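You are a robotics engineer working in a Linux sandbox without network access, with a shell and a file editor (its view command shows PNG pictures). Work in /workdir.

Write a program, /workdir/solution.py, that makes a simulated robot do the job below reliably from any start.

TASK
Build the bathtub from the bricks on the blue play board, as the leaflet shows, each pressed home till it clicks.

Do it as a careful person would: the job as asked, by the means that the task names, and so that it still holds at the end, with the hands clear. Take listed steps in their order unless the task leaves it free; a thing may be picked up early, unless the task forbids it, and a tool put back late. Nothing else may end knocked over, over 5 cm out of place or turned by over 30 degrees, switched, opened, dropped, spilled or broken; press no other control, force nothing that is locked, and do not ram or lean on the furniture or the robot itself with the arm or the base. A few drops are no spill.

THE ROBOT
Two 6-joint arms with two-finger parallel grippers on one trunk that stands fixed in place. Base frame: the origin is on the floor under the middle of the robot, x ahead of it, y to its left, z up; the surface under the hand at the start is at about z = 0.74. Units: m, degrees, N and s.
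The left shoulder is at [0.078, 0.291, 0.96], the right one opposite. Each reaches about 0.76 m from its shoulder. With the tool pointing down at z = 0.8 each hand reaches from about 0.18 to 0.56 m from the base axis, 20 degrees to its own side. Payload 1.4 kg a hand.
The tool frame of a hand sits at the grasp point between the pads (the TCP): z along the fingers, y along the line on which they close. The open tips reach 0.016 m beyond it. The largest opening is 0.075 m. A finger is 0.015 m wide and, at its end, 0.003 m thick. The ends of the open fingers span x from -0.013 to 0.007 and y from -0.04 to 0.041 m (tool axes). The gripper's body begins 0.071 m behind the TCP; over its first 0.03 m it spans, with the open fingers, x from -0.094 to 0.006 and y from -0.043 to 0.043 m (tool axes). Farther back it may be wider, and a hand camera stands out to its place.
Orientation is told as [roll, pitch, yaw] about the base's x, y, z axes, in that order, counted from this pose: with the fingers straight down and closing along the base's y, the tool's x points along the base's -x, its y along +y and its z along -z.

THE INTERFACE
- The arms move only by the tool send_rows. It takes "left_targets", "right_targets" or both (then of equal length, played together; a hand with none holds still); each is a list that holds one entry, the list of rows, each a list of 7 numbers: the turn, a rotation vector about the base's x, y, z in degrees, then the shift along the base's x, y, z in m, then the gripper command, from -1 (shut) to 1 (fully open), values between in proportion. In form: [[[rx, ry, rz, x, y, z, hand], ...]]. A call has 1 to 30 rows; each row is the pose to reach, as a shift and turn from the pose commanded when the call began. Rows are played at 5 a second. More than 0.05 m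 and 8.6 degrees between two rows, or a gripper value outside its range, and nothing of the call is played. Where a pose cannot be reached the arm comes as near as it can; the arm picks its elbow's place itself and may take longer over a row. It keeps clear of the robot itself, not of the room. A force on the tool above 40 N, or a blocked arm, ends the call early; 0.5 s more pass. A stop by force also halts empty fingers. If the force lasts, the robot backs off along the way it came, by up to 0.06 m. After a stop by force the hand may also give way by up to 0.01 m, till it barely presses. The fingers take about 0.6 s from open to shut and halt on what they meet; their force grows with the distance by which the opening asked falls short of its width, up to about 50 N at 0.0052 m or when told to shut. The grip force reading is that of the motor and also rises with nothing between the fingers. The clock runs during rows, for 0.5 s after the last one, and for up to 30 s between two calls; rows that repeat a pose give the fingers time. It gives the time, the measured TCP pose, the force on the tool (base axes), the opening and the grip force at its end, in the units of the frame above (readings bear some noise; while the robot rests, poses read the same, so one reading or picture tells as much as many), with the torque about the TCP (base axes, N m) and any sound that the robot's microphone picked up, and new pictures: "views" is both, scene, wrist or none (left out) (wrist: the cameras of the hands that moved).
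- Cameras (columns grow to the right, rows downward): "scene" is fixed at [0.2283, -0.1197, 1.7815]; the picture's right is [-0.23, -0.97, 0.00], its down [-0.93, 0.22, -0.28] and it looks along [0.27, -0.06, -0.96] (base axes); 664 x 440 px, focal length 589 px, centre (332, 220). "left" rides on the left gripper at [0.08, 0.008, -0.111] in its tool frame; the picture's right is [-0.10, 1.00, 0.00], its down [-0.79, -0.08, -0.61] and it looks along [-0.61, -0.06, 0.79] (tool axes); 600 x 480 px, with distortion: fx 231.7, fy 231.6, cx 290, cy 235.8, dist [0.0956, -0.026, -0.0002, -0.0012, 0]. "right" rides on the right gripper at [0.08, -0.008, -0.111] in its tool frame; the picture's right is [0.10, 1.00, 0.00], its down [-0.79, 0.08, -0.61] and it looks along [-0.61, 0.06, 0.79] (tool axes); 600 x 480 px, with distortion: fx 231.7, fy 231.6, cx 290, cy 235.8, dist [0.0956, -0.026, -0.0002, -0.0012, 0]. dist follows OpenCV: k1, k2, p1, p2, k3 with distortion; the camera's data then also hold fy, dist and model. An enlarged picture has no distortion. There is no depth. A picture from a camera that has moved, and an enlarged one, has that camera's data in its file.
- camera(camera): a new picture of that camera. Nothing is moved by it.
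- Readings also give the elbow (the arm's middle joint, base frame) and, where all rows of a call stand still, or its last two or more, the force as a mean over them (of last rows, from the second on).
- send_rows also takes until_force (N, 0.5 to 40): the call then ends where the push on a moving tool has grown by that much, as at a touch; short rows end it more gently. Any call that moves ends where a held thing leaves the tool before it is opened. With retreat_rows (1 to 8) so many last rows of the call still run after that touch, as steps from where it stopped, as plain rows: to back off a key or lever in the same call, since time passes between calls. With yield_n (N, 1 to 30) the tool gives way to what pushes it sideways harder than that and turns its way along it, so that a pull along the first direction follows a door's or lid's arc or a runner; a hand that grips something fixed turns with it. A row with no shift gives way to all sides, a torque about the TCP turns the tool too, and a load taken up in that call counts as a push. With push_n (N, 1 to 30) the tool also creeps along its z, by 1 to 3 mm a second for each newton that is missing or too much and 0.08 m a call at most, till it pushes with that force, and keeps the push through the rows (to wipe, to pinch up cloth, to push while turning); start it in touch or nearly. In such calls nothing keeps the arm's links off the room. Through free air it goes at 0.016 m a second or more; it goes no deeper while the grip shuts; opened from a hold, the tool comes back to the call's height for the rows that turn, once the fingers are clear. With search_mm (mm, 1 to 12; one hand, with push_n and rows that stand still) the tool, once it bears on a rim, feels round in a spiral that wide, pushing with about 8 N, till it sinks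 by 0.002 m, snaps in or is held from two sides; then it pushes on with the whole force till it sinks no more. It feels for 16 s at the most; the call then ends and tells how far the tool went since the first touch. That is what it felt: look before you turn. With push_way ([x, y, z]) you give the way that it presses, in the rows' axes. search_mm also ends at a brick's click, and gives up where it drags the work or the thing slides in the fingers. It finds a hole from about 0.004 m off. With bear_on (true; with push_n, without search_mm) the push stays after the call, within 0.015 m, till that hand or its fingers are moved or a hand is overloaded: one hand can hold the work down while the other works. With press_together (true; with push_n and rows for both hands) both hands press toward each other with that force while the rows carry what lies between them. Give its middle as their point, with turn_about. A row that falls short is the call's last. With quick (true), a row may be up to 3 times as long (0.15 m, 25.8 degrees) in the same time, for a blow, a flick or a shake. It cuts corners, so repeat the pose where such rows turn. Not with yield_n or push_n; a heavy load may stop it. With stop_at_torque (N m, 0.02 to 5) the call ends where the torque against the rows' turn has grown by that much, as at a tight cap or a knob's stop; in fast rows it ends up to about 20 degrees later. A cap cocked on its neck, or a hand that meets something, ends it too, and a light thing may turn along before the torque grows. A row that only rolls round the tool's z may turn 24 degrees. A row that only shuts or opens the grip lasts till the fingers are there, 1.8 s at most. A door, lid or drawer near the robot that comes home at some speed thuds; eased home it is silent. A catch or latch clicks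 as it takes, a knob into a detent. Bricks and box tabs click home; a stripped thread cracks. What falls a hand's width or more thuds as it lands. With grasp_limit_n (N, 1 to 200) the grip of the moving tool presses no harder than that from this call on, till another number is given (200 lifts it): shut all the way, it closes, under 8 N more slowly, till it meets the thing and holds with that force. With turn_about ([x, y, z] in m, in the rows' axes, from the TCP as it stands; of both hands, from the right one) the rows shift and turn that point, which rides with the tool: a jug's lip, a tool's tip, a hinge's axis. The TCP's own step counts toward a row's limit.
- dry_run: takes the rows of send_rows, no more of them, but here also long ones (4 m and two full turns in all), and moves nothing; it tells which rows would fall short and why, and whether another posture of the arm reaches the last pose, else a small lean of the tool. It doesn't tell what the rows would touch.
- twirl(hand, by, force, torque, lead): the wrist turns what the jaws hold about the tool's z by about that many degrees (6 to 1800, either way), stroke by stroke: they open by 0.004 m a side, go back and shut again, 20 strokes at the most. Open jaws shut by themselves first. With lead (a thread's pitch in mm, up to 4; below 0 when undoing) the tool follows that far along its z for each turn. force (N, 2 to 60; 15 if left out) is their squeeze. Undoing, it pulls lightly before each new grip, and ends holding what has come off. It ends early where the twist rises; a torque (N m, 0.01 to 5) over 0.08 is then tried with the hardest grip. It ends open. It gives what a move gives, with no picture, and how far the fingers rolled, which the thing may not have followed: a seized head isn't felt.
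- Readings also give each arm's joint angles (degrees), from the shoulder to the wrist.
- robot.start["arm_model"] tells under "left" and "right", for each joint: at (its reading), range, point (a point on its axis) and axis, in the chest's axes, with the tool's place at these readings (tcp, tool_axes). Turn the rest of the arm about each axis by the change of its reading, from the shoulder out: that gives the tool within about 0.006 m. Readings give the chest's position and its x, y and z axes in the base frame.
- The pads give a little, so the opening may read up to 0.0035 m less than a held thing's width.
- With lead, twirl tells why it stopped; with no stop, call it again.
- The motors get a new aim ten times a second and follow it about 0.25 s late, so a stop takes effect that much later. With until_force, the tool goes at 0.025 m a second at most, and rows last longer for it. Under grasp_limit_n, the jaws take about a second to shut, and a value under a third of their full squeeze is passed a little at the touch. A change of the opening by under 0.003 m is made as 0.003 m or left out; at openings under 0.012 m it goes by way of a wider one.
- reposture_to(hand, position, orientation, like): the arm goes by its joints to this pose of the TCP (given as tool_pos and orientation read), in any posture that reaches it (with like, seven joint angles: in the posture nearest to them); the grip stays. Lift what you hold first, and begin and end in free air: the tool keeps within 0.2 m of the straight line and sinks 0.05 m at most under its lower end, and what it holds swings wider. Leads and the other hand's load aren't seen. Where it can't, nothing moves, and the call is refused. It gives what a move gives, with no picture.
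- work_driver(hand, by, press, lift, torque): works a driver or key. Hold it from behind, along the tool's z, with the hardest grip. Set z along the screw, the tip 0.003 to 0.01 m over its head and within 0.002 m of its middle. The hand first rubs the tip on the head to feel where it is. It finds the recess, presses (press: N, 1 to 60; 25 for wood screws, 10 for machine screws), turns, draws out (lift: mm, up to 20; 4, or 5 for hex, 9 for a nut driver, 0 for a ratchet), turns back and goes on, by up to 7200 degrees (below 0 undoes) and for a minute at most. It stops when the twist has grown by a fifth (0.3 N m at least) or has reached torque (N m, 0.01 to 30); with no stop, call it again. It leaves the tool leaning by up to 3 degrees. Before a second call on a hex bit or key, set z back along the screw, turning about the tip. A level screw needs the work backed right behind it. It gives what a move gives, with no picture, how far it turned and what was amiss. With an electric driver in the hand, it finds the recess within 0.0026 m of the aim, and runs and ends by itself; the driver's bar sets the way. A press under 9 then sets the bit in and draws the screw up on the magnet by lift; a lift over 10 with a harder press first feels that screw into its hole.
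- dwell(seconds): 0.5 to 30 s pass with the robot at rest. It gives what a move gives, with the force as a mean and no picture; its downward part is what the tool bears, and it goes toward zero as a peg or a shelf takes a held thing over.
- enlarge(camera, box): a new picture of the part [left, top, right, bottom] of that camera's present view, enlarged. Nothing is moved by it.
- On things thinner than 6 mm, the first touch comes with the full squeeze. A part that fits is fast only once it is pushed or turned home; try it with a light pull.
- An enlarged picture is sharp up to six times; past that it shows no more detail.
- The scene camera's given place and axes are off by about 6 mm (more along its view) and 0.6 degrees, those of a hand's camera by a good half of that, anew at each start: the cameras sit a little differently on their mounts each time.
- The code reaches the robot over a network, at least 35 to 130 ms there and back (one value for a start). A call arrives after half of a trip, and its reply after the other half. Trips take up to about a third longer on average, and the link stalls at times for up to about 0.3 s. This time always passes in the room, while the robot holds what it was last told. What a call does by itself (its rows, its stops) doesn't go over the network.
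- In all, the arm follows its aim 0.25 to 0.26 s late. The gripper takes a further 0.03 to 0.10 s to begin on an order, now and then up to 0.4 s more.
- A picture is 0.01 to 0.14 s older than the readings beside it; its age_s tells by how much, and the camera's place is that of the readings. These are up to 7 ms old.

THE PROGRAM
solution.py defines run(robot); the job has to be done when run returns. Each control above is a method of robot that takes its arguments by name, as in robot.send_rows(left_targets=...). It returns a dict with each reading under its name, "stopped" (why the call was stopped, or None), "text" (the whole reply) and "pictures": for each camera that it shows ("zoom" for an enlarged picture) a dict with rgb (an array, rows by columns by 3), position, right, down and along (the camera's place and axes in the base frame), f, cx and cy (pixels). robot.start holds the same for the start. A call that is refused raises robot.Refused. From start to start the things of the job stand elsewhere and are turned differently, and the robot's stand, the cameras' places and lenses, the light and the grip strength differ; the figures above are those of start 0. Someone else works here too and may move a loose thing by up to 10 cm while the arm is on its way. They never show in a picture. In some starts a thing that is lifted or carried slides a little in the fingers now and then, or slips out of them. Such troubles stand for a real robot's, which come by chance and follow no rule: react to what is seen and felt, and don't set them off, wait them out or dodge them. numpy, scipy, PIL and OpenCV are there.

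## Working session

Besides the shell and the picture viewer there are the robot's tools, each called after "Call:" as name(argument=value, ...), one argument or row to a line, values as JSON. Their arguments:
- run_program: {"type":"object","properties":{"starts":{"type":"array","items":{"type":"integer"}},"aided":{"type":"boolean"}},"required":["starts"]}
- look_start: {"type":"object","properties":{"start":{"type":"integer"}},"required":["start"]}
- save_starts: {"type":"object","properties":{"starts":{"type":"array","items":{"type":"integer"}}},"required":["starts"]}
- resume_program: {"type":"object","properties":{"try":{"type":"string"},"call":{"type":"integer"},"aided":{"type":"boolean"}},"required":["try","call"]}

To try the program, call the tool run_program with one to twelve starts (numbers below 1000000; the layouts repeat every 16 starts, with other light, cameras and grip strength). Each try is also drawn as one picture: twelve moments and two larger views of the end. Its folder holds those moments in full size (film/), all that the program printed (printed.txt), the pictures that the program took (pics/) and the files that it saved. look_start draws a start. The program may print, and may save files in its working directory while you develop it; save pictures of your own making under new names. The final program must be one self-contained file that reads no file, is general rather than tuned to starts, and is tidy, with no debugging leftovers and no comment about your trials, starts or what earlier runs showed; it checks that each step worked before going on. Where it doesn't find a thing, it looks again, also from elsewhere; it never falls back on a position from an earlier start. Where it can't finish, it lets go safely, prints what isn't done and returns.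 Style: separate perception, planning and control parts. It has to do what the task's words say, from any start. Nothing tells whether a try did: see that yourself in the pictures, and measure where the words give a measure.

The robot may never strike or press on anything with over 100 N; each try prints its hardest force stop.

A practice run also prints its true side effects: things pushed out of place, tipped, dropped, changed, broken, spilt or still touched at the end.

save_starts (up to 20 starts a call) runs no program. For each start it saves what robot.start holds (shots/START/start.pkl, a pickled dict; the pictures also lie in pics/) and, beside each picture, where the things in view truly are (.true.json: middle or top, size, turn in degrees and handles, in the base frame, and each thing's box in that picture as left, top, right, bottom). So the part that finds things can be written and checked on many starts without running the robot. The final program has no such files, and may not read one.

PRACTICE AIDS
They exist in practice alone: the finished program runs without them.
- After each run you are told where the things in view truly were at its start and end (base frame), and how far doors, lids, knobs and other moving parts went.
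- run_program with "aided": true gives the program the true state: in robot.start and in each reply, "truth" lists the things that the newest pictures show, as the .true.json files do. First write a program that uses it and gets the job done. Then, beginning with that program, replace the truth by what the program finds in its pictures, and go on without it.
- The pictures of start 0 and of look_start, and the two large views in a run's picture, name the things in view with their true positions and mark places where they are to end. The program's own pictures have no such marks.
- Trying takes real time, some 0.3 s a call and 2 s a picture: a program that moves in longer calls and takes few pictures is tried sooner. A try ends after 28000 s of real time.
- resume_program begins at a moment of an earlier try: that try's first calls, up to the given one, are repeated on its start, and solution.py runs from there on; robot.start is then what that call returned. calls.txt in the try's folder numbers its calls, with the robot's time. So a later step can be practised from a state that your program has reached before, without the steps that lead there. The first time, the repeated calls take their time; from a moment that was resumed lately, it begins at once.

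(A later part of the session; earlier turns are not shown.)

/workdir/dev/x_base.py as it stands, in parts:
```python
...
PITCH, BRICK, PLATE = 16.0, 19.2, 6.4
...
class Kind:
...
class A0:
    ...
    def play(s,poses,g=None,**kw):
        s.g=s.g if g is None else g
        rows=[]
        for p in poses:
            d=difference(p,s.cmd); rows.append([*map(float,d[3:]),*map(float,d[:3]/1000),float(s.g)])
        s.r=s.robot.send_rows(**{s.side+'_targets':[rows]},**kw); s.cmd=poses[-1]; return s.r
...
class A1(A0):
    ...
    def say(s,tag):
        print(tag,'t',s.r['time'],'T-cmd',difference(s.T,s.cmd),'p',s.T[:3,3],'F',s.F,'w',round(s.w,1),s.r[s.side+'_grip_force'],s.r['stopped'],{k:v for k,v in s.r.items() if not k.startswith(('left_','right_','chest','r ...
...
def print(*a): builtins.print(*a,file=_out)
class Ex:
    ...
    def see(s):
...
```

```bash
cd /workdir/dev; cat g0_geom.py g1_vision.py
```

```text
import time
from dataclasses import dataclass

import cv2
import numpy as np
from scipy.spatial.transform import Rotation

cv2.setNumThreads(1)

# =============================================================================
# Geometry (millimetres and degrees; a pose is a 4 x 4 matrix)
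# =============================================================================

X, Y, Z = np.eye(3)


def pose(rotation=None, position=(0, 0, 0)):
    result = np.eye(4)
    if rotation is not None:
        result[:3, :3] = rotation
    result[:3, 3] = position
    return result


def shift(x=0.0, y=0.0, z=0.0):
    return pose(None, (x, y, z))


def turn(vector):
    """Rotation matrix of a rotation vector in degrees."""
    return cv2.Rodrigues(np.radians(np.asarray(vector, float)))[0]


def turn_of(rotation):
    return Rotation.from_matrix(rotation).as_rotvec(degrees=True)


def spin(axis, angle):
    return pose(turn(axis * angle))


def inverse(p):
    return pose(p[:3, :3].T, -p[:3, :3].T @ p[:3, 3])


def apply(p, points):
    return np.asarray(points, float) @ p[:3, :3].T + p[:3, 3]


def unit(v):
    return v / (np.linalg.norm(v, axis=-1, keepdims=True) + 1e-12)


def norm(v):
    return float(np.linalg.norm(v))


def wrap(angle, period=360.0):
    return (angle + period / 2) % period - period / 2


def heading(v):
    return float(np.degrees(np.arctan2(v[1], v[0])))


def angle_between(a, b):
    return float(np.degrees(np.arccos(np.clip(unit(a) @ unit(b), -1, 1))))


def turn_onto(a, b):
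    """The smallest rotation that takes direction a to direction b."""
    return turn(unit(np.cross(a, b)) * angle_between(a, b))


def difference(a, b):
    """Shift and turn (in the outer frame) that lead from pose b to pose a."""
    return np.r_[a[:3, 3] - b[:3, 3], turn_of(a[:3, :3] @ b[:3, :3].T)]


def nudged(p, step):
    return pose(turn(step[3:]) @ p[:3, :3], p[:3, 3] + step[:3])


def blend(a, b, share):
    return nudged(a, share * difference(b, a))


PITCH, BRICK, PLATE = 16.0, 19.2, 6.4
STUD_HEIGHT, STUD_RADIUS, HOLE_RADIUS, PLAY = 4.1, 4.66, 2.77, 0.4
OUTLINE, STUD_RIM, HOLE_RIM, STUD_SIDE = range(4)


@dataclass(frozen=True)
class Kind:
    colour: str
    studs_x: int
    studs_y: int
    height: float
    round: bool = False

    @property
    def half(self):
        return np.array([self.studs_x * PITCH / 2 - PLAY, self.studs_y * PITCH / 2 - PLAY, self.height / 2])

    @property
    def studs(self):
        return np.array([[(i - (self.studs_x - 1) / 2) * PITCH, (j - (self.studs_y - 1) / 2) * PITCH]
                         for i in range(self.studs_x) for j in range(self.studs_y)])


class Model:
    """Edges and solids of one brick or of several that are stacked square to each other."""

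    def __init__(self, members, spacing=2.0, rim_points=12):
        self.members = members
        boxes, cylinders, edges = [], [], []
        for index, (kind, place) in enumerate(members):
            centre = place[:3, 3]
            half = np.abs(place[:3, :3] @ kind.half)
            top = centre[2] + kind.height
            if kind.round:
                cylinders.append([*centre[:2], half[0], centre[2], top, index, OUTLINE])
                count = int(2 * np.pi * half[0] / spacing)
                edges += [self._circle(centre[:2], z, half[0], count, OUTLINE, index) for z in (centre[2], top)]
            else:
                low, high = centre - half * [1, 1, 0], centre + half * [1, 1, 2]
                boxes.append([low, high])
                edges += self._box_edges(low, high, spacing, index)
            for stud in apply(place, np.c_[kind.studs, np.zeros(len(kind.studs))]):
                cylinders.append([*stud[:2], STUD_RADIUS, top, top + STUD_HEIGHT, index, STUD_SIDE])
                edges.append(self._circle(stud[:2], top + STUD_HEIGHT, STUD_RADIUS, rim_points, STUD_RIM, index))
                edges.append(self._circle(stud[:2], top + STUD_HEIGHT, HOLE_RADIUS, rim_points, HOLE_RIM, index))
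        self.boxes = np.array(boxes, np.float32).reshape(-1, 2, 3)
        cylinders = np.array(cylinders, np.float32)
        feet = np.c_[cylinders[:, :2], cylinders[:, 3] + 1]
        self.cylinders = cylinders[~self._in_boxes(feet)]
        edges = np.vstack(edges)
        self.edges = edges[~self._in_boxes(edges[:, :3])]
        self.spacing = spacing
        self.centre = (self.edges[:, :3].min(0) + self.edges[:, :3].max(0)) / 2

    @staticmethod
    def _circle(centre, z, radius, count, label, index):
        a = (np.arange(count) + 0.5) * 2 * np.pi / count
        rows = np.zeros((count, 8))
        rows[:, 0], rows[:, 1], rows[:, 2] = centre[0] + radius * np.cos(a), centre[1] + radius * np.sin(a), z
        rows[:, 3], rows[:, 4], rows[:, 6], rows[:, 7] = -np.sin(a), np.cos(a), label, index
        return rows

    @staticmethod
    def _box_edges(low, high, spacing, index):
        result = []
        for axis in range(3):
            a, b = [i for i in range(3) if i != axis]
            count = max(2, int((high[axis] - low[axis] - 2) / spacing))
            for u in (low[a], high[a]):
                for v in (low[b], high[b]):
                    rows = np.zeros((count, 8))
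                    rows[:, axis] = np.linspace(low[axis] + 1.5, high[axis] - 1.5, count)
                    rows[:, a], rows[:, b], rows[:, 3 + axis], rows[:, 7] = u, v, 1, index
                    result.append(rows)
        return result

    def _in_boxes(self, points):
        p = points[:, None]
        return ((p > self.boxes[:, 0] + 0.3) & (p < self.boxes[:, 1] - 0.3)).all(2).any(1)

    def hides(self, points, eye, grow=-0.12):
        """Which points the model's solids hide from the eye (both in the model's frame)."""
        p = np.asarray(points, np.float32)
        d = unit(np.asarray(eye, np.float32) - p).astype(np.float32)
        d[np.abs(d) < 1e-6] = 1e-6
        hidden = np.zeros(len(p), bool)
        for low, high in self.boxes:
            t0, t1 = (low - grow - p) / d, (high + grow - p) / d
            leave = np.maximum(t0, t1).min(1)
            hidden |= (np.minimum(t0, t1).max(1) < leave) & (leave > 0)
        rest = np.flatnonzero(~hidden)
        p, d, c = p[rest, :, None], d[rest, :, None], self.cylinders.T
        ox, oy = p[:, 0] - c[0], p[:, 1] - c[1]
        flat = d[:, 0] ** 2 + d[:, 1] ** 2
        room = (c[2] + grow) ** 2 * flat - (ox * d[:, 1] - oy * d[:, 0]) ** 2
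        i, j = np.nonzero(room > 0)
        p, d, flat = p[i, :, 0], d[i, :, 0], flat[i, 0]
        middle, reach = -(ox[i, j] * d[:, 0] + oy[i, j] * d[:, 1]) / flat, np.sqrt(room[i, j]) / flat
        t0, t1 = (c[3, j] - grow - p[:, 2]) / d[:, 2], (c[4, j] + grow - p[:, 2]) / d[:, 2]
        leave = np.minimum(middle + reach, np.maximum(t0, t1))
        hit = (np.maximum(middle - reach, np.minimum(t0, t1)) < leave) & (leave > 0)
        hidden[rest[i[hit]]] = True
        return hidden

    def seen_from(self, eye):
        """Rows of (point, tangent, label, member) for all edges that face the eye."""
        rows = [self.edges]
        for shares, group in (([0.5], STUD_SIDE), (np.linspace(0.1, 0.9, 8), OUTLINE)):
            c = self.cylinders[self.cylinders[:, 6] == group]
            to_eye = eye[:2] - c[:, :2]
            base = np.arctan2(to_eye[:, 1], to_eye[:, 0])
            spread = np.arccos(np.clip(c[:, 2] / np.linalg.norm(to_eye, axis=1), 0, 1))
            for a in (base + spread, base - spread):
                for share in shares:
                    side = np.zeros((len(c), 8))
                    side[:, 0], side[:, 1] = c[:, 0] + c[:, 2] * np.cos(a), c[:, 1] + c[:, 2] * np.sin(a)
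                    side[:, 2], side[:, 5] = c[:, 3] + share * (c[:, 4] - c[:, 3]), 1
                    side[:, 6], side[:, 7] = group, c[:, 5]
                    rows.append(side)
        rows = np.vstack(rows)
        return rows[~self.hides(rows[:, :3], eye)]


class Picture:
    """An undistorted picture, the camera's pose as read, and its edge strengths."""

    def __init__(self, data):
        self.rgb = np.ascontiguousarray(data["rgb"])
        self.f, self.centre = data["f"], np.array([data["cx"], data["cy"]]) - 0.5
        axes = np.array([data["right"], data["down"], data["along"]]).T
        self.camera = pose(Rotation.from_matrix(axes).as_matrix(), 1000 * np.asarray(data["position"]))
        self.size = np.array(self.rgb.shape[1::-1])
        self.log = np.log(cv2.GaussianBlur(self.rgb.astype(np.float32), (0, 0), 0.8) + 14)
        self.blocked = np.zeros(self.rgb.shape[:2], np.uint8)
        self._responses = {}

    def project(self, points):
        points = np.asarray(points, float)
        return self.f * points[..., :2] / np.maximum(points[..., 2:], 1.0) + self.centre

    def ray(self, pixels):
        flat = (np.asarray(pixels, float) - self.centre) / self.f
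        return np.concatenate([flat, np.ones_like(flat[..., :1])], -1)

    def usable(self, pixels, margin=3):
        inside = ((pixels >= margin) & (pixels < self.size - margin)).all(-1)
        at = np.clip(pixels.round().astype(int), 0, self.size - 1)
        return inside & (self.blocked[at[..., 1], at[..., 0]] == 0)

    def sample(self, image, pixels):
        return cv2.remap(image, pixels.astype(np.float32), None, cv2.INTER_LINEAR, borderMode=cv2.BORDER_REPLICATE)

    def responses(self, step):
        """For eight directions: how clearly an edge with that normal runs through each cell."""
        if step not in self._responses:
            small = cv2.GaussianBlur(self.log, (0, 0), max(0.3, 0.35 * step))
            gx, gy = cv2.Sobel(small, cv2.CV_32F, 1, 0, scale=1 / 8), cv2.Sobel(small, cv2.CV_32F, 0, 1, scale=1 / 8)
            xx, yy, xy = [cv2.transform(v, np.ones((1, 3), np.float32) / 3) for v in (gx * gx, gy * gy, gx * gy)]
            scale = (self.blocked == 0) / (xx + yy + (0.02 / step ** 0.5) ** 2)
            fields = [cv2.resize((v * scale).astype(np.float32), None, fx=1 / step, fy=1 / step,
                                 interpolation=cv2.INTER_AREA) for v in (xx - yy, 2 * xy)]
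            a = np.arange(8) * np.pi / 4
            self._responses[step] = np.array([fields[0] * np.float32(np.cos(t)) + fields[1] * np.float32(np.sin(t))
                                              for t in a])
        return self._responses[step]


def project_edges(picture, rows, place):
    """Camera points, pixels and picture normals of edge rows of a model at this pose."""
    points = apply(place, rows[:, :3])
    pixels = picture.project(points)
    tangents = picture.project(points + 0.1 * rows[:, 3:6] @ place[:3, :3].T) - pixels
    return points, pixels, unit(tangents[:, ::-1] * [1, -1])


def visible_edges(picture, model, place, screens=()):
    """Edge rows of the model that show in the picture; screens are other (model, pose) pairs."""
    rows = model.seen_from(inverse(place)[:3, 3])
    points = apply(place, rows[:, :3])
    keep = picture.usable(picture.project(points)) & (points[:, 2] > 20)
    for other, other_place in screens:
        back = inverse(other_place)
        keep[keep] = ~other.hides(apply(back, points[keep]), back[:3, 3], grow=0.6)
    return rows[keep]


@dataclass
class Fit:
    place: np.ndarray
    rows: np.ndarray
    support: np.ndarray
    information: np.ndarray

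    @property
    def score(self):
        return float(self.support.mean()) if len(self.support) >= 12 else 0.0


def find_edges(picture, pixels, normals, reach):
    """Signed distance to the most likely edge along each normal, and that edge's contrast."""
    steps = np.arange(-reach - 2, reach + 3, dtype=np.float32)
    profile = picture.sample(picture.log, pixels[:, None] + steps[None, :, None] * normals[:, None])
    slope = np.sqrt(((profile[:, 2:] - profile[:, :-2]) ** 2).mean(2)) / 2
    before, here, after = slope[:, :-2], slope[:, 1:-1], slope[:, 2:]
    merit = ((here >= before) & (here > after)) * np.sqrt(here) * np.exp(-0.7 * (steps[2:-2] / reach) ** 2)
    index = np.arange(len(pixels)), merit.argmax(1)
    a, b, c = before[index], here[index], after[index]
    offset = steps[2:-2][index[1]] + np.clip(0.5 * (a - c) / np.minimum(a - 2 * b + c, -1e-9), -0.5, 0.5)
    return offset, b * (merit[index] > 0)


def adjust(sights, place, reach, prior):
    """One round of pulling edge rows onto the picture's edges; sights are (picture, rows) pairs."""
    matches = []
    for picture, rows in sights:
        _, pixels, normals = project_edges(picture, rows, place)
        offset, contrast = find_edges(picture, pixels, normals, reach)
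        matches.append((picture, rows[:, :3], pixels + offset[:, None] * normals, normals, clarity(contrast)))
    for width in (0.8, 0.5, 0.35):
        information, pull = np.zeros((6, 6)), np.zeros(6)
        for picture, model_points, found, normals, trust in matches:
            points = apply(place, model_points)
            miss = ((found - picture.project(points)) * normals).sum(1)
            along = picture.f / points[:, 2:] * np.c_[normals, -(normals * points[:, :2]).sum(1) / points[:, 2]]
            jacobian = np.c_[along, np.radians(np.cross(points - place[:3, 3], along))]
            weight = trust / (1 + (miss / (width * reach)) ** 2) ** 2 / (0.5 + 0.25 * reach) ** 2
            information += jacobian.T @ (weight[:, None] * jacobian)
            pull += jacobian.T @ (weight * miss)
        matrix = information + 0.02 * np.eye(6)
        if prior is not None:
            matrix, pull = matrix + prior[1], pull + prior[1] @ difference(prior[0], place)
        place = nudged(place, np.linalg.solve(matrix, pull))
    return place, information


def clarity(contrast):
    return contrast ** 2 / (contrast ** 2 + 0.012 ** 2)


def support_of(picture, rows, place):
    """For each edge row, from 0 to 1: whether the picture has an edge there."""
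    if not len(rows):
        return np.zeros(0)
    _, pixels, normals = project_edges(picture, rows, place)
    offset, contrast = find_edges(picture, pixels, normals, 3)
    return clarity(contrast) * np.exp(-0.5 * (offset / 1.0) ** 2)


def belief(place, axes, shifts, turns):
    """A prior for refine: the pose with its spreads along and about the given axes (camera frame)."""
    information = np.zeros((6, 6))
    information[:3, :3] = axes @ np.diag(np.asarray(shifts, float) ** -2) @ axes.T
    information[3:, 3:] = axes @ np.diag(np.asarray(turns, float) ** -2) @ axes.T
    return place, information


def refine(picture, model, place, reaches=(6, 4, 3, 2), screens=(), prior=None):
    """Fit the model's pose (camera frame) to the picture's edges."""
    information, rows = np.zeros((6, 6)), None
    for number, reach in enumerate(reaches):
        if number % 2 == 0:
            rows = visible_edges(picture, model, place, screens)
        if len(rows) < 12:
            return Fit(place, rows, np.zeros(len(rows)), information)
        place, information = adjust([(picture, rows)], place, reach, prior)
    return Fit(place, rows, support_of(picture, rows, place), information)


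def slide(picture, rows, place, reach, step, weights=None):
    """Edge agreement for every shift of the projected edges within reach (pixels)."""
    cells = int(np.ceil(reach / step))
    maps = picture.responses(step)
    _, pixels, normals = project_edges(picture, rows, place)
    at = ((pixels + 0.5) / step - 0.5).round().astype(int)
    bins = np.round(np.arctan2(normals[:, 1], normals[:, 0]) / (np.pi / 8)).astype(int) % 8
    total = np.zeros((2 * cells + 1, 2 * cells + 1), np.float32)
    weights = np.ones(len(rows)) if weights is None else weights
    height, width = maps.shape[1:]
    for (x, y), b, w in zip(at.tolist(), bins.tolist(), weights.tolist()):
        x0, x1, y0, y1 = max(x - cells, 0), min(x + cells + 1, width), max(y - cells, 0), min(y + cells + 1, height)
        if x0 < x1 and y0 < y1:
            total[y0 - y + cells:y1 - y + cells, x0 - x + cells:x1 - x + cells] += w * maps[b, y0:y1, x0:x1]
    return total / max(weights.sum(), 1e-9)


def peaks(table, count, step):
    """The best local maxima of a table from slide, as (value, shift in pixels)."""
    rows, columns = np.nonzero(table >= cv2.dilate(table, np.ones((5, 5), np.uint8)))
    order = np.argsort(-table[rows, columns])[:count]
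    return [(float(table[rows[i], columns[i]]), step * (np.array([columns[i], rows[i]]) - len(table) // 2))
            for i in order]


def moved_in_view(picture, model, place, pixels):
    """The pose moved across the line of sight so that the model shows shifted by these pixels."""
    centre = apply(place, model.centre)
    return shift(*(np.asarray(pixels) * centre[2] / picture.f), 0) @ place


# A finger in the tool's frame; y counts outward from its pad.
TIP = 16.0
FINGER_TIP_OUTER, FINGER_KINK, FINGER_ROOT = (6.6, 2.5, TIP), (5.9, 7.5, -10.8), (6.6, 29.6, -65.4)
FINGER_TIP_FRONT, FINGER_TIP_BACK, FINGER_BACK = (5.1, 0.0, 16.5), (-8.0, 0.0, 15.7), (-41.6, 1.4, -24.0)


def on_finger(points, opening, side):
    return (np.array(points, float) + [0, opening / 2, 0]) * [1, side, 1]


def finger_edges(opening):
    rows = []
    for side in (-1, 1):
        for a, b, shares in ((FINGER_TIP_OUTER, FINGER_KINK, np.linspace(0.12, 0.9, 14)),
                             (FINGER_KINK, FINGER_ROOT, np.linspace(0.08, 0.7, 14)),
                             (FINGER_TIP_FRONT, FINGER_TIP_BACK, np.linspace(0.2, 0.8, 4 * (opening > 50))),
                             (FINGER_TIP_OUTER, FINGER_TIP_FRONT, np.linspace(0.3, 0.7, 3))):
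            a, b = on_finger([a, b], opening, side)
            rows += [[*(a + share * (b - a)), *unit(b - a), OUTLINE, 0] for share in shares]
    return np.array(rows)


def locate_fingers(shots, guess):
    """The tool's pose in the hand camera's frame, from (picture, opening) pairs."""
    sights = []
    for picture, opening in shots:
        rows = finger_edges(opening)
        sights.append((picture, rows[picture.usable(picture.project(apply(guess, rows[:, :3])))]))
    prior, best = belief(guess, np.eye(3), (5, 5, 6), (0.25, 0.25, 0.25)), (0.0, guess)
    for depth in (-8, -4, 0, 4, 8):
        place = nudged(guess, np.r_[depth * unit(guess[:3, 3]), 0, 0, 0])
        table = sum(slide(picture, rows, place, 50, 2) for picture, rows in sights)
        place = shift(*peaks(table, 1, 2)[0][1] * (place[2, 3] + 10) / sights[0][0].f, 0) @ place
        for reach in (6, 4, 3, 2, 2):
            place = adjust(sights, place, reach, prior)[0]
        score = np.concatenate([support_of(picture, rows, place) for picture, rows in sights]).mean()
        best = max(best, (score, place), key=lambda entry: entry[0])
    return best


def mask_gripper(picture, tool, opening, inner_faces=True):
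    """Mark the pixels that the gripper covers; a held brick lies in front of the inner faces."""
    tip = [FINGER_TIP_OUTER, FINGER_TIP_FRONT, FINGER_KINK, (6, 0, -10.8)]
    root = [FINGER_KINK, (6, 0, -10.8), FINGER_ROOT, (6.6, 2, -65.4)]
    if inner_faces:
        tip, root = tip + [FINGER_TIP_BACK, FINGER_BACK], root + [FINGER_BACK, (-80, 3, -62), (-80, 29, -62)]
    solids = [on_finger(part, opening, side) for part in (tip, root) for side in (-1, 1)]
    solids.append(np.array([(x, y, z) for x in (9, -94) for y in (-70, 70) for z in (-61, -75)], float))
    picture.blocked = np.zeros_like(picture.blocked)
    for solid in solids:
        corners = np.clip(picture.project(apply(tool, solid)), -2e4, 2e4).round().astype(np.int32)
        cv2.fillConvexPoly(picture.blocked, cv2.convexHull(corners), 1)
    margin = int(3 + 0.4 * picture.f / 150)
    picture.blocked = cv2.dilate(picture.blocked, np.ones((2 * margin + 1, 2 * margin + 1), np.uint8))
    picture._responses = {}
```

```bash
cd /workdir/dev; cat g2_kin.py x_arm0.py x_arm1.py rec.py util.py; sed -n '/^class Ex/,$p' x_base.py
```

```text
POINTING_DOWN = np.diag([-1.0, 1.0, -1.0])


class Kinematics:
    """Joint angles to tool pose and back, for an arm whose joints 2 to 4 are parallel."""

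    def __init__(self, model, chest):
        used = [i for i, (low, high) in enumerate(model["range"]) if high > low]
        self.rest, self.limits = np.array(model["at"])[used], np.array(model["range"])[used]
        self.points = 1000 * np.array(model["point"])[used] + chest
        self.axes = unit(np.array(model["axis"])[used])
        self.tool = pose(Rotation.from_matrix(np.array(model["tool_axes"]).T).as_matrix(),
                         1000 * np.array(model["tcp"]) + chest)
        self.foot = self.points[0, :2]
        self.wrist = self.points[4] + self.axes[4] * ((self.points[5] - self.points[4]) @ self.axes[4])
        self.outward = np.cross(self.axes[1], Z)

    def forward(self, angles):
        result = np.eye(4)
        for point, axis, angle in zip(self.points, self.axes, angles - self.rest):
            rotation = turn(axis * angle)
            result = result @ pose(rotation, point - rotation @ point)
        return result @ self.tool

    def _flat(self, v):
        return complex(v @ self.outward, -v[2])

    @staticmethod
    def _swing(axis, a, b):
        return np.degrees(np.arctan2(axis @ np.cross(a, b), a @ b - (a @ axis) * (b @ axis)))

    def solve(self, tool):
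        """Joint angles with the elbow up, and the arm's reserve of length (below 0: out of reach)."""
        motion = tool @ inverse(self.tool)
        wrist = apply(motion, self.wrist) - self.points[0]
        pan = wrap(heading(wrist) - heading(self.wrist - self.points[0]))
        back = turn(-pan * Z)
        rotation, wrist = back @ motion[:3, :3], back @ wrist + self.points[0]
        bend, lean, roll = self.axes[1], self.axes[4], self.axes[5]
        aim = rotation @ roll
        side = np.sign(bend @ np.cross(lean, roll))
        fifth = side * np.degrees(np.arcsin(np.clip(aim @ bend, -1, 1)) - np.arcsin(roll @ bend))
        pitch = self._swing(bend, turn(lean * fifth) @ roll, aim)
        sixth = self._swing(roll, lean, (turn(bend * pitch) @ turn(lean * fifth)).T @ rotation @ lean)
        upper, lower = self._flat(self.points[2] - self.points[1]), self._flat(self.points[3] - self.points[2])
        span = self._flat(wrist - turn(bend * pitch) @ (self.wrist - self.points[3]) - self.points[1])
        cosine = (abs(span) ** 2 - abs(upper) ** 2 - abs(lower) ** 2) / (2 * abs(upper) * abs(lower))
        third = np.arccos(np.clip(cosine, -1, 1)) - np.angle(lower / upper)
        second, third = np.degrees([np.angle(span / (upper + lower * np.exp(1j * third))), third])
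        angles = self.rest + [pan * self.axes[0, 2], second, third, pitch - second - third, fifth, sixth]
        angles[3:] = wrap(angles[3:])
        return angles, abs(upper) + abs(lower) - abs(span)

    def margin(self, tool):
        """How far the pose is from the arm's limits, in degrees or, for its length, millimetres."""
        angles, reserve = self.solve(tool)
        return min(reserve, (angles - self.limits[:, 0]).min(), (self.limits[:, 1] - angles).min())


def read_pose(reply, side):
    rotation = Rotation.from_euler("xyz", reply[side + "_orientation"], degrees=True).as_matrix()
    return pose(rotation @ POINTING_DOWN, 1000 * np.array(reply[side + "_tool_pos"]))

class A0:
    def __init__(s,robot,side):
        s.robot,s.side,s.r=robot,side,robot.start
        s.K=Kinematics(robot.start['arm_model'][side],1000*np.array(robot.start['chest position'])) if 'arm_model' in robot.start else None
        s.cmd=s.T; s.g=1.
    @property
    def T(s): return read_pose(s.r,s.side)
    @property
    def q(s): return s.K.solve(s.T)[0]
    @property
    def F(s): return np.array(s.r[s.side+'_ft_force'])
    def play(s,poses,g=None,**kw):
        s.g=s.g if g is None else g
        rows=[]
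        for p in poses:
            d=difference(p,s.cmd); rows.append([*map(float,d[3:]),*map(float,d[:3]/1000),float(s.g)])
        s.r=s.robot.send_rows(**{s.side+'_targets':[rows]},**kw); s.cmd=poses[-1]; return s.r
    def go(s,T,g=None,step=35,astep=7,hold=0,**kw):
        d=difference(T,s.cmd); n=int(max(1,np.ceil(norm(d[:3])/step),np.ceil(norm(d[3:])/astep)))
        return s.play([blend(s.cmd,T,k/n) for k in range(1,n+1)]+[T]*hold,g,**kw)
np.set_printoptions(suppress=True,linewidth=200,precision=2)
import pickle,os
def dump(name,pic,fits=()):
    img=pic.rgb.copy(); img[pic.blocked>0]//=2
    for f in fits:
        px=pic.project(apply(f.place,f.rows[:,:3]))
        for p,s in zip(px,f.support): cv2.circle(img,tuple((p*16).round().astype(int)),10,(255,255,0) if s>.4 else (255,0,0),-1,cv2.LINE_AA,4)
    cv2.imwrite(name+'.jpg',img[...,::-1])
class A1(A0):
    def __init__(s,robot,side):
        s.robot,s.side,s.r=robot,side,robot.start; s.cmd=s.T; s.g=1.; s.n=0
        if 'arm_model' in robot.start:
            s.K=Kinematics(robot.start['arm_model'][side],1000*np.array(robot.start['chest position']))
            s.raw=robot.start['pictures'][side]; s.tool=inverse(Picture(s.raw).camera)@s.T; s.E=np.zeros(6)
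    def save(s,name): pickle.dump({k:v for k,v in s.__dict__.items() if k!='robot' and k!='K'}|{'K':s.K.__dict__},open(name,'wb'))
    def load(s,name):
        d=pickle.load(open(name,'rb')); s.K=Kinematics.__new__(Kinematics); s.K.__dict__=d.pop('K'); s.__dict__.update(d)
    @property
    def w(s): return 1000*s.r[s.side+'_gripper_width']
    @property
    def true(s): return nudged(s.T,s.E)
    @property
    def cam(s): return s.true@inverse(s.tool)
    def look(s,centre,half):
        c=np.array(centre,float); u=s.raw['f']*c[:2]/c[2]+[s.raw['cx'],s.raw['cy']]; h=max(50,half/c[2]*s.raw['f'])
        pic=Picture(s.robot.enlarge(camera=s.side,box=[int(u[0]-h),int(u[1]-h*.8),int(u[0]+h),int(u[1]+h*.8)])['pictures']['zoom'])
        return pic
    def calib(s):
        shots=[]
        for g in (-.4,1):
            s.play([s.cmd]*2,g); shots.append((s.look(apply(s.tool,[0,0,-5]),65),s.w))
        sc,t=locate_fingers(shots,s.tool); print('fingers',round(sc,2),difference(t,s.tool)); s.tool=t
    def say(s,tag):
        print(tag,'t',s.r['time'],'T-cmd',difference(s.T,s.cmd),'p',s.T[:3,3],'F',s.F,'w',round(s.w,1),s.r[s.side+'_grip_force'],s.r['stopped'],{k:v for k,v in s.r.items() if not k.startswith(('left_','right_','chest','right j','left j')) and k not in('text','time','pictures','stopped','truth')})
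def find(pic,M,P,reach,prior=None,screens=(),n=3):
    rows=visible_edges(pic,M,P,screens)
    tb=slide(pic,rows,P,reach,2,np.where(rows[:,6]==0,2.,1.))
    return max([refine(pic,M,moved_in_view(pic,M,P,sh),(8,6,4,4,3,3,2,2),screens,prior) for v,sh in peaks(tb,n,2)],key=lambda f:f.score)
def truth(robot,name,near=None):
    c=[x for x in robot.start['truth'] if x['name'].startswith(name)]
    g=min(c,key=lambda x:norm(np.array(x['centre'][:2])*1000-near)) if near is not None else c[0]
    return pose(turn(Z*g['yaw']),[g['centre'][0]*1000,g['centre'][1]*1000,747])
def near_yaw(P,yaw,period=180): return P@spin(Z,round((yaw-heading(P[:3,0]))/period)*period)
DOWN=pose(POINTING_DOWN)
import pickle,time
class Rec:
    def __init__(s,robot): s.robot=robot; s.start=robot.start; s.log=[('start',{},robot.start)]; s.Refused=robot.Refused
    def __getattr__(s,n):
        def f(**kw):
            r=getattr(s.robot,n)(**kw); s.log.append((n,kw,r)); return r
        return f
    def save(s): pickle.dump(s.log,open('log.pkl','wb'))
import pickle,sys,glob,os
sys.path.insert(0,'/workdir/dev')
from mont import mont
def load(*names):
    src=''.join(open(f'/workdir/dev/{n}.py').read() for n in names)
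    import types
    m=types.ModuleType('lib'); sys.modules['lib']=m
    exec(compile(src,'lib','exec'),m.__dict__); return m
import cv2,numpy as np
def draw(pic,rows,place,sup=None,img=None,s=1,col=(255,255,0)):
    img=cv2.resize(pic.rgb,None,fx=s,fy=s,interpolation=cv2.INTER_CUBIC) if img is None else img
    px=(pic.project(rows[:,:3]@place[:3,:3].T+place[:3,3])+.5)*s-.5
    for i,p in enumerate(px):
        if abs(p).max()>1e4: continue
        c=col if sup is None or sup[i]>.4 else (255,0,0)
        cv2.circle(img,tuple((p*16).round().astype(int)),10,c,-1,cv2.LINE_AA,4)
    return img
def use(g,*names):
    L=load(*names); g.update({k:v for k,v in L.__dict__.items() if not k.startswith('__')}); return L
np.set_printoptions(suppress=True,linewidth=200,precision=2)
class Ex:
    def __init__(s,robot,src,kind):
        s.a=A1(robot,'right'); s.a.load(src+'/a.pkl'); s.B,s.H,s.goal=pickle.load(open(src+'/s.pkl','rb'))
        s.G=inverse(s.B)@s.goal
        s.MB=Model([(Kind('g',10,6,PLATE),pose())]); s.MY=Model([(kind,pose())],1.5,16); s.n=0; s.B0=s.B
    def see(s):
        a=s.a; pic=a.look(apply(a.tool,[0,0,20]),70); mask_gripper(pic,a.tool,a.w)
        f=find(pic,s.MB,inverse(a.cam)@s.B,20,screens=[(s.MY,a.tool@s.H)])
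        mask_gripper(pic,a.tool,a.w,False); P=a.tool@s.H
        g=find(pic,s.MY,P,20,belief(P,a.tool[:3,:3],(5,2,5),(2,5,2))); s.H=inverse(a.tool)@g.place
        a.E=difference(s.B@inverse(f.place)@a.tool,a.T)
        s.err=difference(a.true@s.H,s.goal)
        print('   err',s.err,'held',difference(s.H,inverse(DOWN)),'E',a.E,'%.2f %.2f'%(f.score,g.score)); dump(f'q{s.n}',pic,[f,g]); s.n+=1
```

```bash
cd /workdir; cat solution.py | sed -n '/^class Ex/,$p' | tail -n +12; ls runs/010_start4 runs/012_start4 runs/012_start4/*/ | head -120; cat runs/010_start4/out.txt; cat runs/010_start4/calls.txt; cat runs/012_start4/out.txt; tail -20 runs/012_start4/calls.txt
```

```text
        s.err=difference(a.true@s.H,s.goal)
        print('   err',s.err,'held',difference(s.H,inverse(DOWN)),'E',a.E,'%.2f %.2f'%(f.score,g.score)); dump(f'q{s.n}',pic,[f,g]); s.n+=1
def run(robot):
    e=Ex(robot,'/workdir/runs/010_start4',Kind('y',4,2,BRICK)); a=e.a
    for n,rows in ((15,15),(30,20)):
        a.play([a.cmd]*rows,push_n=n); a.say('push'); e.see()
        a.play([a.cmd]*2); a.say('after'); e.see()
    a.play([a.cmd]*5,push_n=25,search_mm=4); a.say('search'); print(a.r['text'][:200]); e.see()
    a.play([a.cmd]*2); a.say('after'); e.see()
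runs/010_start4:
a.pkl
b0.jpg
calls.txt
film
film.png
h0.jpg
out.txt
p0.jpg
p1.jpg
p2.jpg
pics
printed.txt
q0.jpg
q1.jpg
q2.jpg
q3.jpg
q4.jpg
q5.jpg
q6.jpg
q7.jpg
q8.jpg
q9.jpg
s.pkl
solution.py
y0.jpg
y1.jpg

runs/012_start4:
calls.txt
film
film.png
out.txt
pics
printed.txt
q0.jpg
q1.jpg
q2.jpg
q3.jpg
q4.jpg
q5.jpg
solution.py

runs/012_start4/film/:
00_27s.png
01_27s.png
02_32s.png
03_32s.png
04_32s.png
05_38s.png
06_38s.png
07_55s.png
08_55s.png
09_55s.png
10_57s.png
11_57s.png

runs/012_start4/pics/:
030_zoom.json
030_zoom.png
032_zoom.json
032_zoom.png
034_zoom.json
034_zoom.png
037_zoom.json
037_zoom.png
040_zoom.json
040_zoom.png
043_zoom.json
043_zoom.png
045_zoom.json
045_zoom.png
fingers 0.82 [ 1.51 -1.68  0.7  -0.2   0.23  0.13]
base 0.92 E [ 0.92 -1.77  0.43 -1.73  0.74  1.4 ]
yellow 0.7443438768386841 [-4.39  3.32  2.28  0.6   0.44  0.32]
yellow 0.7773051857948303 [-0.02  0.21 -0.73  0.03  0.05 -0.01]
down t 16.5 T-cmd [ 3.75 -0.66  8.28  0.18 -0.81 -0.37] p [447.6 -12.6 778.4] F [-0.3 -0.1  0.9] w 56.1 0.0 None {}
shut t 17.7 T-cmd [ 3.05 -0.56  6.28  0.16 -0.61 -0.26] p [446.9 -12.5 776.4] F [ 0.8 -0.2  2.5] w 30.6 60.1 None {}
lift t 19.1 T-cmd [-0.65 -4.96 -9.32 -0.9   0.67 -0.21] p [443.2 -16.9 805.8] F [-0.8 -0.3 -1.3] w 30.6 59.8 None {}
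held 0.71 [-1.07  0.13 28.61 -0.94 -0.01  0.4 ]
base 0.91 E [-0.61  1.05  0.29 -1.59  1.02  1.69]
held 0.74 [-0.76 -0.01 28.28 -0.53  0.17  0.37]
err [ 0.76  4.9  34.92 -0.02 -0.37  0.95]
mv t 24.5 T-cmd [ 3.28  2.79  7.42 -0.05 -0.69  0.44] p [ 510.6 -251.   798.8] F [-0.8  0.6  0.6] w 30.6 60.1 None {}
base 0.89 E [-1.    1.42  0.51 -1.58  1.01  1.65]
held 0.74 [-0.62  0.07 28.08 -0.67  0.17  0.3 ]
err [ 3.09  3.24 17.84  0.12 -0.7   0.49]
mv t 26.0 T-cmd [ 3.83  2.36  5.85 -0.06 -0.91  0.41] p [ 508.4 -254.6  786.4] F [ 0.8 -0.2  0. ] w 30.6 60.4 None {}
base 0.86 E [-0.83  1.17  0.74 -1.49  1.09  1.71]
held 0.77 [-0.51  0.07 27.94 -0.77  0.2   0.32]
err [ 0.66 -0.63  5.8   0.19 -0.1   0.01]
mv t 27.4 T-cmd [ 3.94  1.73  4.15  0.13 -0.91  0.42] p [ 507.9 -254.5  785.9] F [ 2.5 -0.3  1.2] w 30.6 60.5 None {}
base 0.86 E [-0.85  1.02  0.64 -1.53  1.02  1.71]
held 0.77 [-0.51  0.16 27.91 -0.88  0.18  0.16]
err [ 0.14 -0.61  5.23  0.27 -0.09  0.17]
push t 28.5 T-cmd [ 4.04  1.53  7.15  0.13 -0.91  0.42] p [ 508.  -254.7  785.9] F [3.1 0.6 2.8] w 30.6 60.1 None {}
base 0.85 E [-0.95  1.2   0.63 -1.51  1.04  1.71]
held 0.76 [-0.45  0.09 27.86 -0.8   0.24  0.26]
   err [ 0.06 -0.69  5.27  0.2  -0.01  0.07]
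push t 29.7 T-cmd [ 4.04  1.43  9.95  0.13 -0.91  0.42] p [ 508.  -254.8  785.7] F [3.3 0.2 4.3] w 30.6 60.5 None {}
base 0.86 E [-0.94  1.32  0.82 -1.53  1.02  1.7 ]
held 0.76 [-0.43  0.15 27.83 -0.88  0.24  0.16]
   err [ 0.06 -0.62  5.29  0.26 -0.02  0.16]
push t 30.9 T-cmd [ 4.14  1.43 12.75  0.13 -0.91  0.42] p [ 508.1 -254.8  785.5] F [3.1 0.5 4.7] w 30.6 60.1 None {}
base 0.86 E [-1.05  1.31  1.02 -1.51  1.04  1.7 ]
held 0.77 [-0.47  0.16 27.89 -0.88  0.25  0.17]
   err [ 0.08 -0.62  5.23  0.28  0.    0.15]
push t 32.1 T-cmd [ 3.94  1.73 15.45  0.13 -0.91  0.42] p [ 507.9 -254.5  785.2] F [3.3 0.2 6.9] w 30.6 60.3 None {}
base 0.86 E [-0.85  1.    1.3  -1.5   1.02  1.7 ]
held 0.77 [-0.43  0.09 27.89 -0.73  0.34  0.22]
   err [ 0.06 -0.68  5.22  0.14  0.07  0.09]
push t 33.3 T-cmd [ 3.74  1.63 18.05  0.13 -0.91  0.42] p [ 507.7 -254.6  784.8] F [-1.   1.2  6.4] w 30.6 59.7 None {}
base 0.86 E [-0.63  1.14  1.61 -1.55  0.96  1.66]
held 0.76 [-0.41  0.16 27.89 -0.83  0.48  0.14]
   err [ 0.08 -0.61  5.12  0.18  0.16  0.14]
push t 34.5 T-cmd [ 3.84  1.43 20.95  0.13 -0.91  0.42] p [ 507.8 -254.8  784.7] F [1.7 0.3 6.8] w 30.6 59.7 None {}
base 0.87 E [-0.69  1.33  1.68 -1.53  0.99  1.67]
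held 0.75 [-0.42  0.19 27.91 -0.93  0.48  0.08]
   err [ 0.11 -0.57  5.07  0.3   0.19  0.21]
push t 35.8 T-cmd [ 4.04  1.63 23.75  0.13 -1.01  0.42] p [ 508.  -254.6  784.5] F [1.8 1.3 9. ] w 30.6 60.2 None {}
base 0.87 E [-0.84  1.16  1.72 -1.52  1.07  1.67]
held 0.76 [-0.22  0.09 27.77 -0.76  0.89  0.2 ]
   err [-0.01 -0.65  5.05  0.13  0.57  0.09]
push t 37.0 T-cmd [ 4.04  1.53 26.55  0.13 -1.01  0.42] p [ 508.  -254.7  784.3] F [ 1.8  0.6 10. ] w 30.6 60.4 None {}
base 0.86 E [-0.83  1.26  1.9  -1.52  1.07  1.67]
held 0.75 [-0.25  0.14 27.77 -0.8   0.84  0.11]
   err [ 0.02 -0.59  5.03  0.18  0.52  0.18]
push t 38.2 T-cmd [ 4.04  1.73 29.25  0.13 -1.01  0.42] p [ 508.  -254.5  784. ] F [ 1.5  0.2 11.4] w 30.6 60.5 None {}
base 0.86 E [-0.85  1.08  2.19 -1.53  1.03  1.66]
held 0.76 [-0.2   0.14 27.77 -0.84  0.93  0.1 ]
   err [-0.03 -0.58  5.02  0.21  0.57  0.18]
push t 39.4 T-cmd [ 4.04  1.43 32.25  0.13 -1.01  0.42] p [ 508.  -254.8  784. ] F [ 1.3  0.5 11. ] w 30.6 59.9 None {}
base 0.86 E [-0.85  1.39  2.21 -1.55  1.02  1.66]
held 0.76 [-0.16  0.13 27.71 -0.84  0.96  0.1 ]
   err [-0.07 -0.59  5.1   0.18  0.59  0.18]
1 2.4 s send_rows
2 4.8 s send_rows
3 6.1 s send_rows
4 6.2 s enlarge
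5 7.6 s send_rows
6 7.7 s enlarge
7 9.3 s send_rows
8 9.4 s enlarge
9 13.4 s send_rows
10 13.5 s enlarge
11 14.8 s send_rows
12 14.8 s enlarge
13 16.5 s send_rows
14 17.7 s send_rows
15 19.1 s send_rows
16 19.1 s enlarge
17 22.8 s send_rows
18 22.9 s enlarge
19 24.5 s send_rows
20 24.6 s enlarge
21 26.0 s send_rows
22 26.1 s enlarge
23 27.4 s send_rows
24 27.4 s enlarge
25 28.5 s send_rows
26 28.6 s enlarge
27 29.7 s send_rows
28 29.8 s enlarge
29 30.9 s send_rows
30 31.0 s enlarge
31 32.1 s send_rows
32 32.2 s enlarge
33 33.3 s send_rows
34 33.4 s enlarge
35 34.5 s send_rows
36 34.6 s enlarge
37 35.8 s send_rows
38 35.9 s enlarge
39 37.0 s send_rows
40 37.1 s enlarge
41 38.2 s send_rows
42 38.3 s enlarge
43 39.4 s send_rows
44 39.5 s enlarge
push t 31.0 T-cmd [ 3.94  1.83  1.65  0.13 -0.91  0.42] p [ 507.9 -254.4  783.4] F [-0.1  0.7 12.9] w 30.6 60.0 None {}
   err [-0.   -0.57  5.05  0.22  0.56  0.21] held [-0.2   0.15 27.75 -0.86  0.91  0.09] E [-0.72  0.98  2.8  -1.54  0.94  1.68] 0.87 0.76
after t 32.3 T-cmd [ 3.94  1.83  1.65  0.13 -0.91  0.42] p [ 507.9 -254.4  783.4] F [-0.2 -0.8 13.3] w 30.6 59.6 None {}
   err [-0.06 -0.62  5.13  0.15  0.62  0.15] held [-0.14  0.1  27.68 -0.79  0.95  0.15] E [-0.71  0.98  2.81 -1.53  0.95  1.68] 0.87 0.76
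push t 37.1 T-cmd [ 4.54  2.53 -1.55  0.14 -0.41  0.42] p [ 508.5 -253.7  780.2] F [-5.5 -0.6 29.1] w 30.6 60.1 None {}
   err [ 0.15 -0.6   4.9   0.01  0.53  0.2 ] held [-0.43  0.09 27.82 -0.68  0.4   0.07] E [-1.17  0.32  5.92 -1.56  0.91  1.66] 0.86 0.76
after t 38.4 T-cmd [ 4.54  2.53 -1.55  0.14 -0.41  0.42] p [ 508.5 -253.7  780.2] F [-4.8 -0.6 29.2] w 30.6 60.3 None {}
   err [ 0.12 -0.59  4.93  0.04  0.54  0.22] held [-0.39  0.11 27.78 -0.7   0.41  0.05] E [-1.15  0.32  5.91 -1.56  0.92  1.66] 0.86 0.76
search t 55.4 T-cmd [ 5.94  2.43 -0.85 -0.06  0.09  0.12] p [ 509.9 -253.8  780.9] F [-0.9 -0.5 12.4] w 30.6 59.9 None {'the right tool went since the first touch': [0.0013, 0.0007, -0.0026]}
time: 55.4
left_tool_pos: [0.2792, 0.399, 0.9514]
left_orientation: [0.2, 0.1, 0.1]
left_ft_force: [-0.4, -0.2, 0.1]
left_mean force: [-0.52, -0.35, -0.21]
left_torque: [0.01, 0.03, 0.01]
left_gripper
   err [-0.85 -0.05  2.71 -0.49  3.3   0.03] held [ 0.33 -0.01 27.37 -0.43  2.55  0.05] E [-2.51  1.19  2.57 -1.56  1.06  1.8 ] 0.86 0.76
after t 56.7 T-cmd [ 5.94  2.43 -0.85 -0.06  0.09  0.12] p [ 509.9 -253.8  780.9] F [-1.6  0.8 10.9] w 30.6 59.6 None {}
   err [-0.97 -0.03  2.89 -0.45  3.35  0.1 ] held [ 0.44  0.   27.21 -0.48  2.61 -0.03] E [-2.52  1.2   2.59 -1.58  1.04  1.79] 0.85 0.75
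17 22.8 s send_rows
18 22.9 s enlarge
19 24.5 s send_rows
20 24.6 s enlarge
21 26.0 s send_rows
22 26.1 s enlarge
23 27.4 s send_rows
24 27.4 s enlarge
25 31.0 s send_rows
26 31.1 s enlarge
27 32.3 s send_rows
28 32.4 s enlarge
29 37.1 s send_rows
30 37.2 s enlarge
31 38.4 s send_rows
32 38.4 s enlarge
33 55.4 s send_rows
34 55.5 s enlarge
35 56.7 s send_rows
36 56.8 s enlarge
```

View /workdir/start0/pics/000_scene.png

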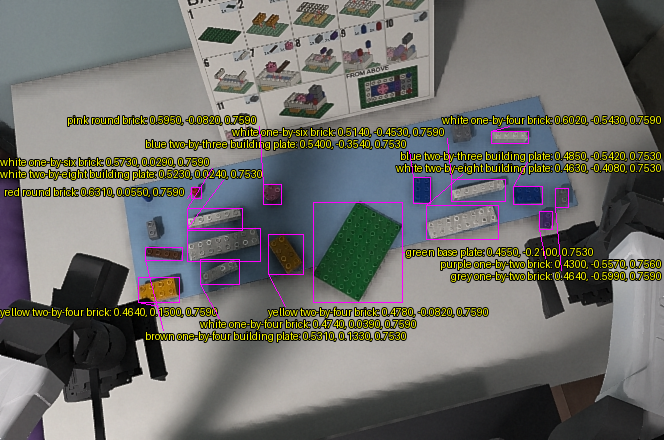

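View /workdir/pics/leaf.png

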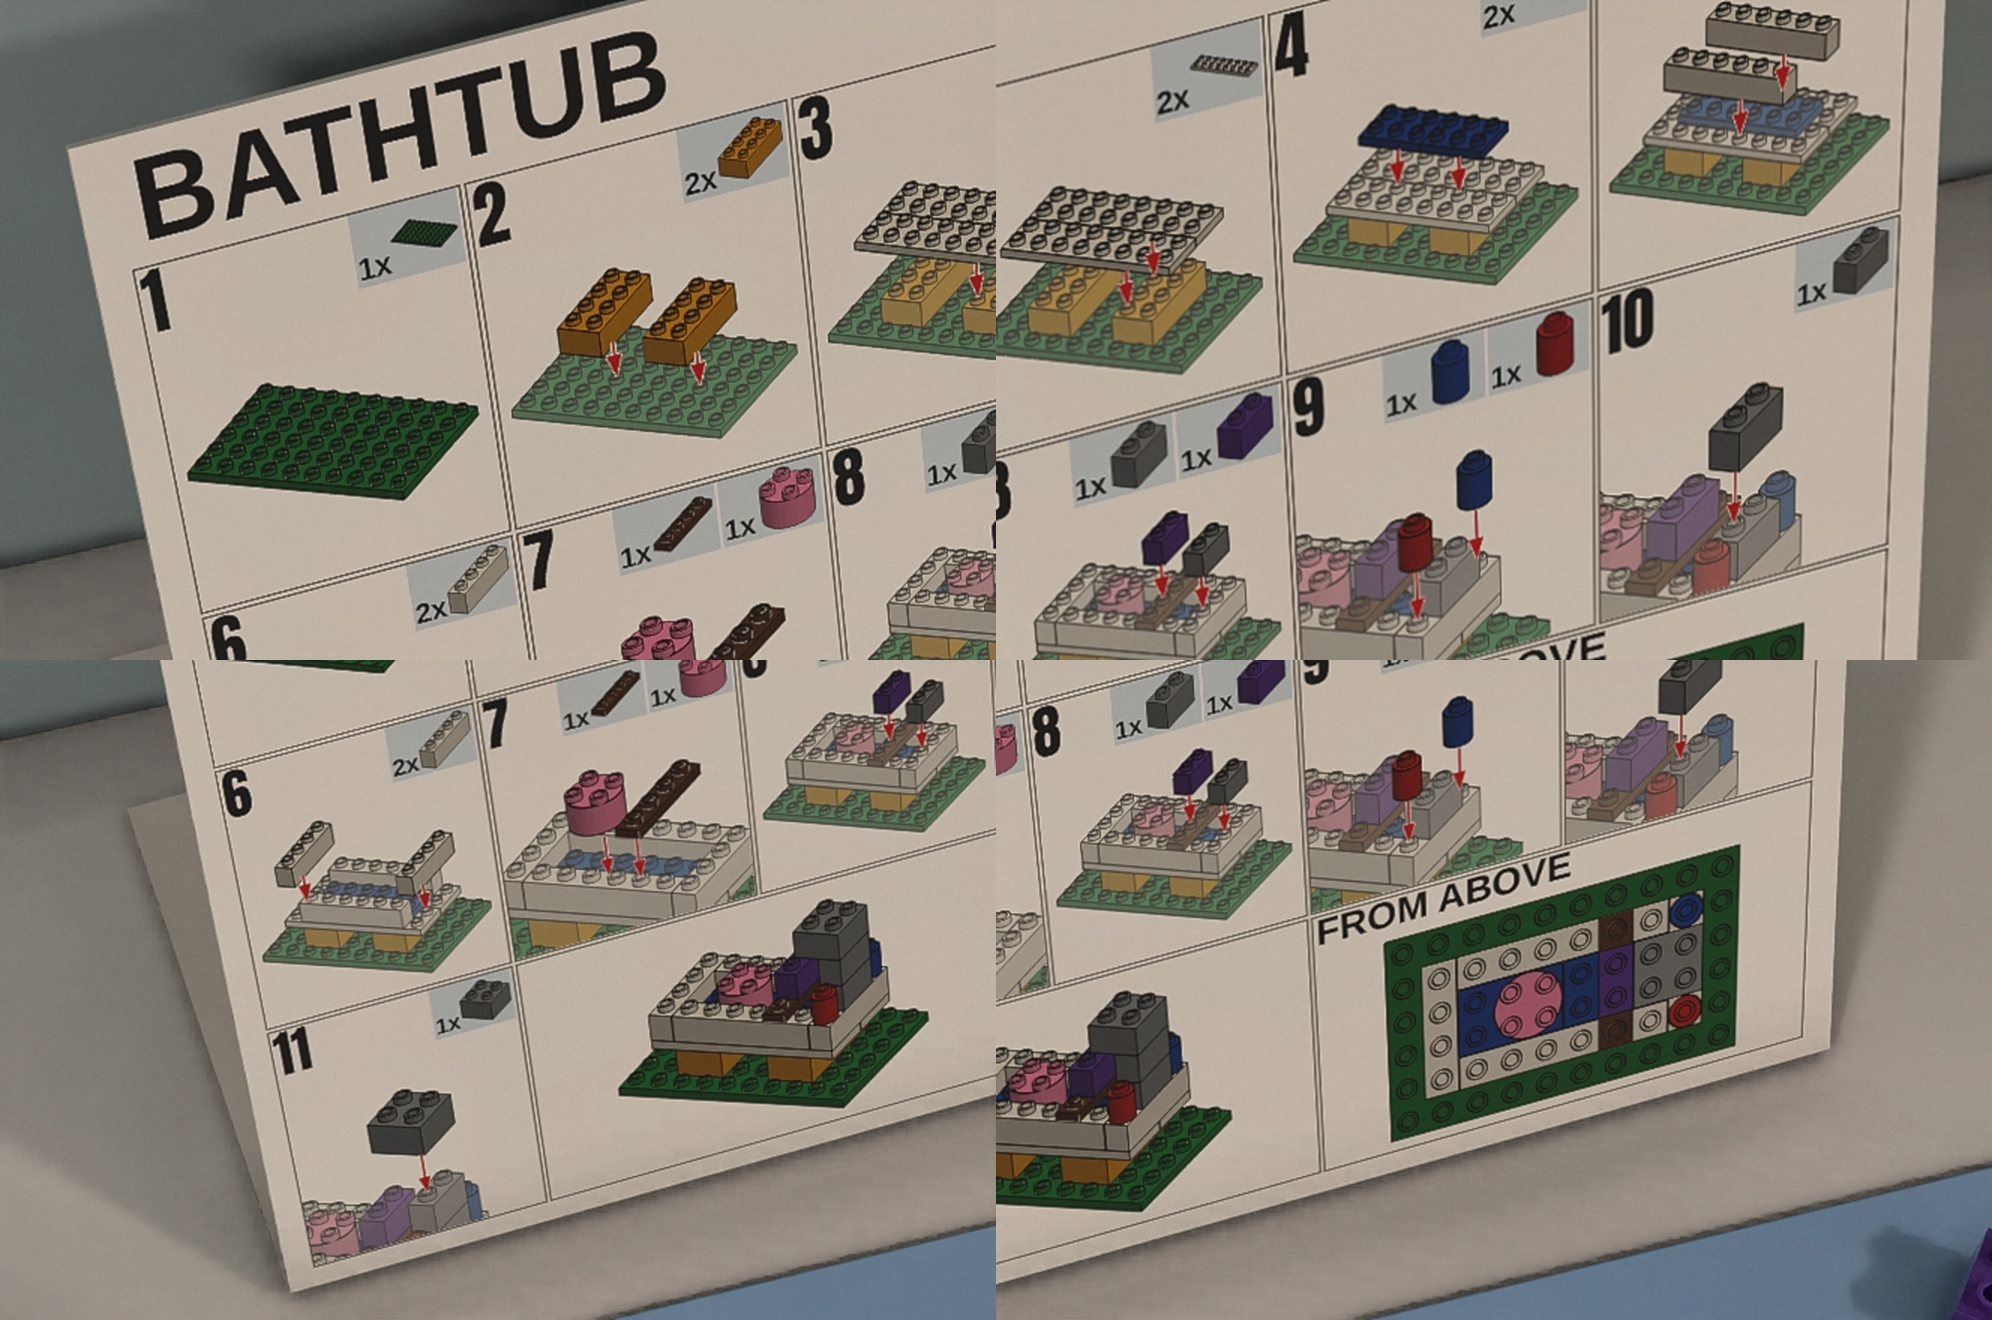

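```bash
cd /workdir; cat > /tmp/e.py <<'EOF'
def run(robot):
    e=Ex(robot,'/workdir/runs/010_start4',Kind('y',4,2,BRICK)); a=e.a
    a.r=robot.dwell(seconds=.5); a.cmd=a.T; e.see()
    for n,rows in ((20,10),(30,15),(30,15)):
        a.play([a.cmd]*rows,push_n=n); a.say('push'); e.see()
        print([l for l in a.r['text'].split('\n') if not l.startswith(('left','right','chest'))])
    a.play([a.cmd]*2,g=0.2); a.say('open'); e.see()
EOF
cat dev/x_base.py /tmp/e.py > solution.py; cat runs/012_start4/printed.txt | tail -30
```

```text
(no output)
```

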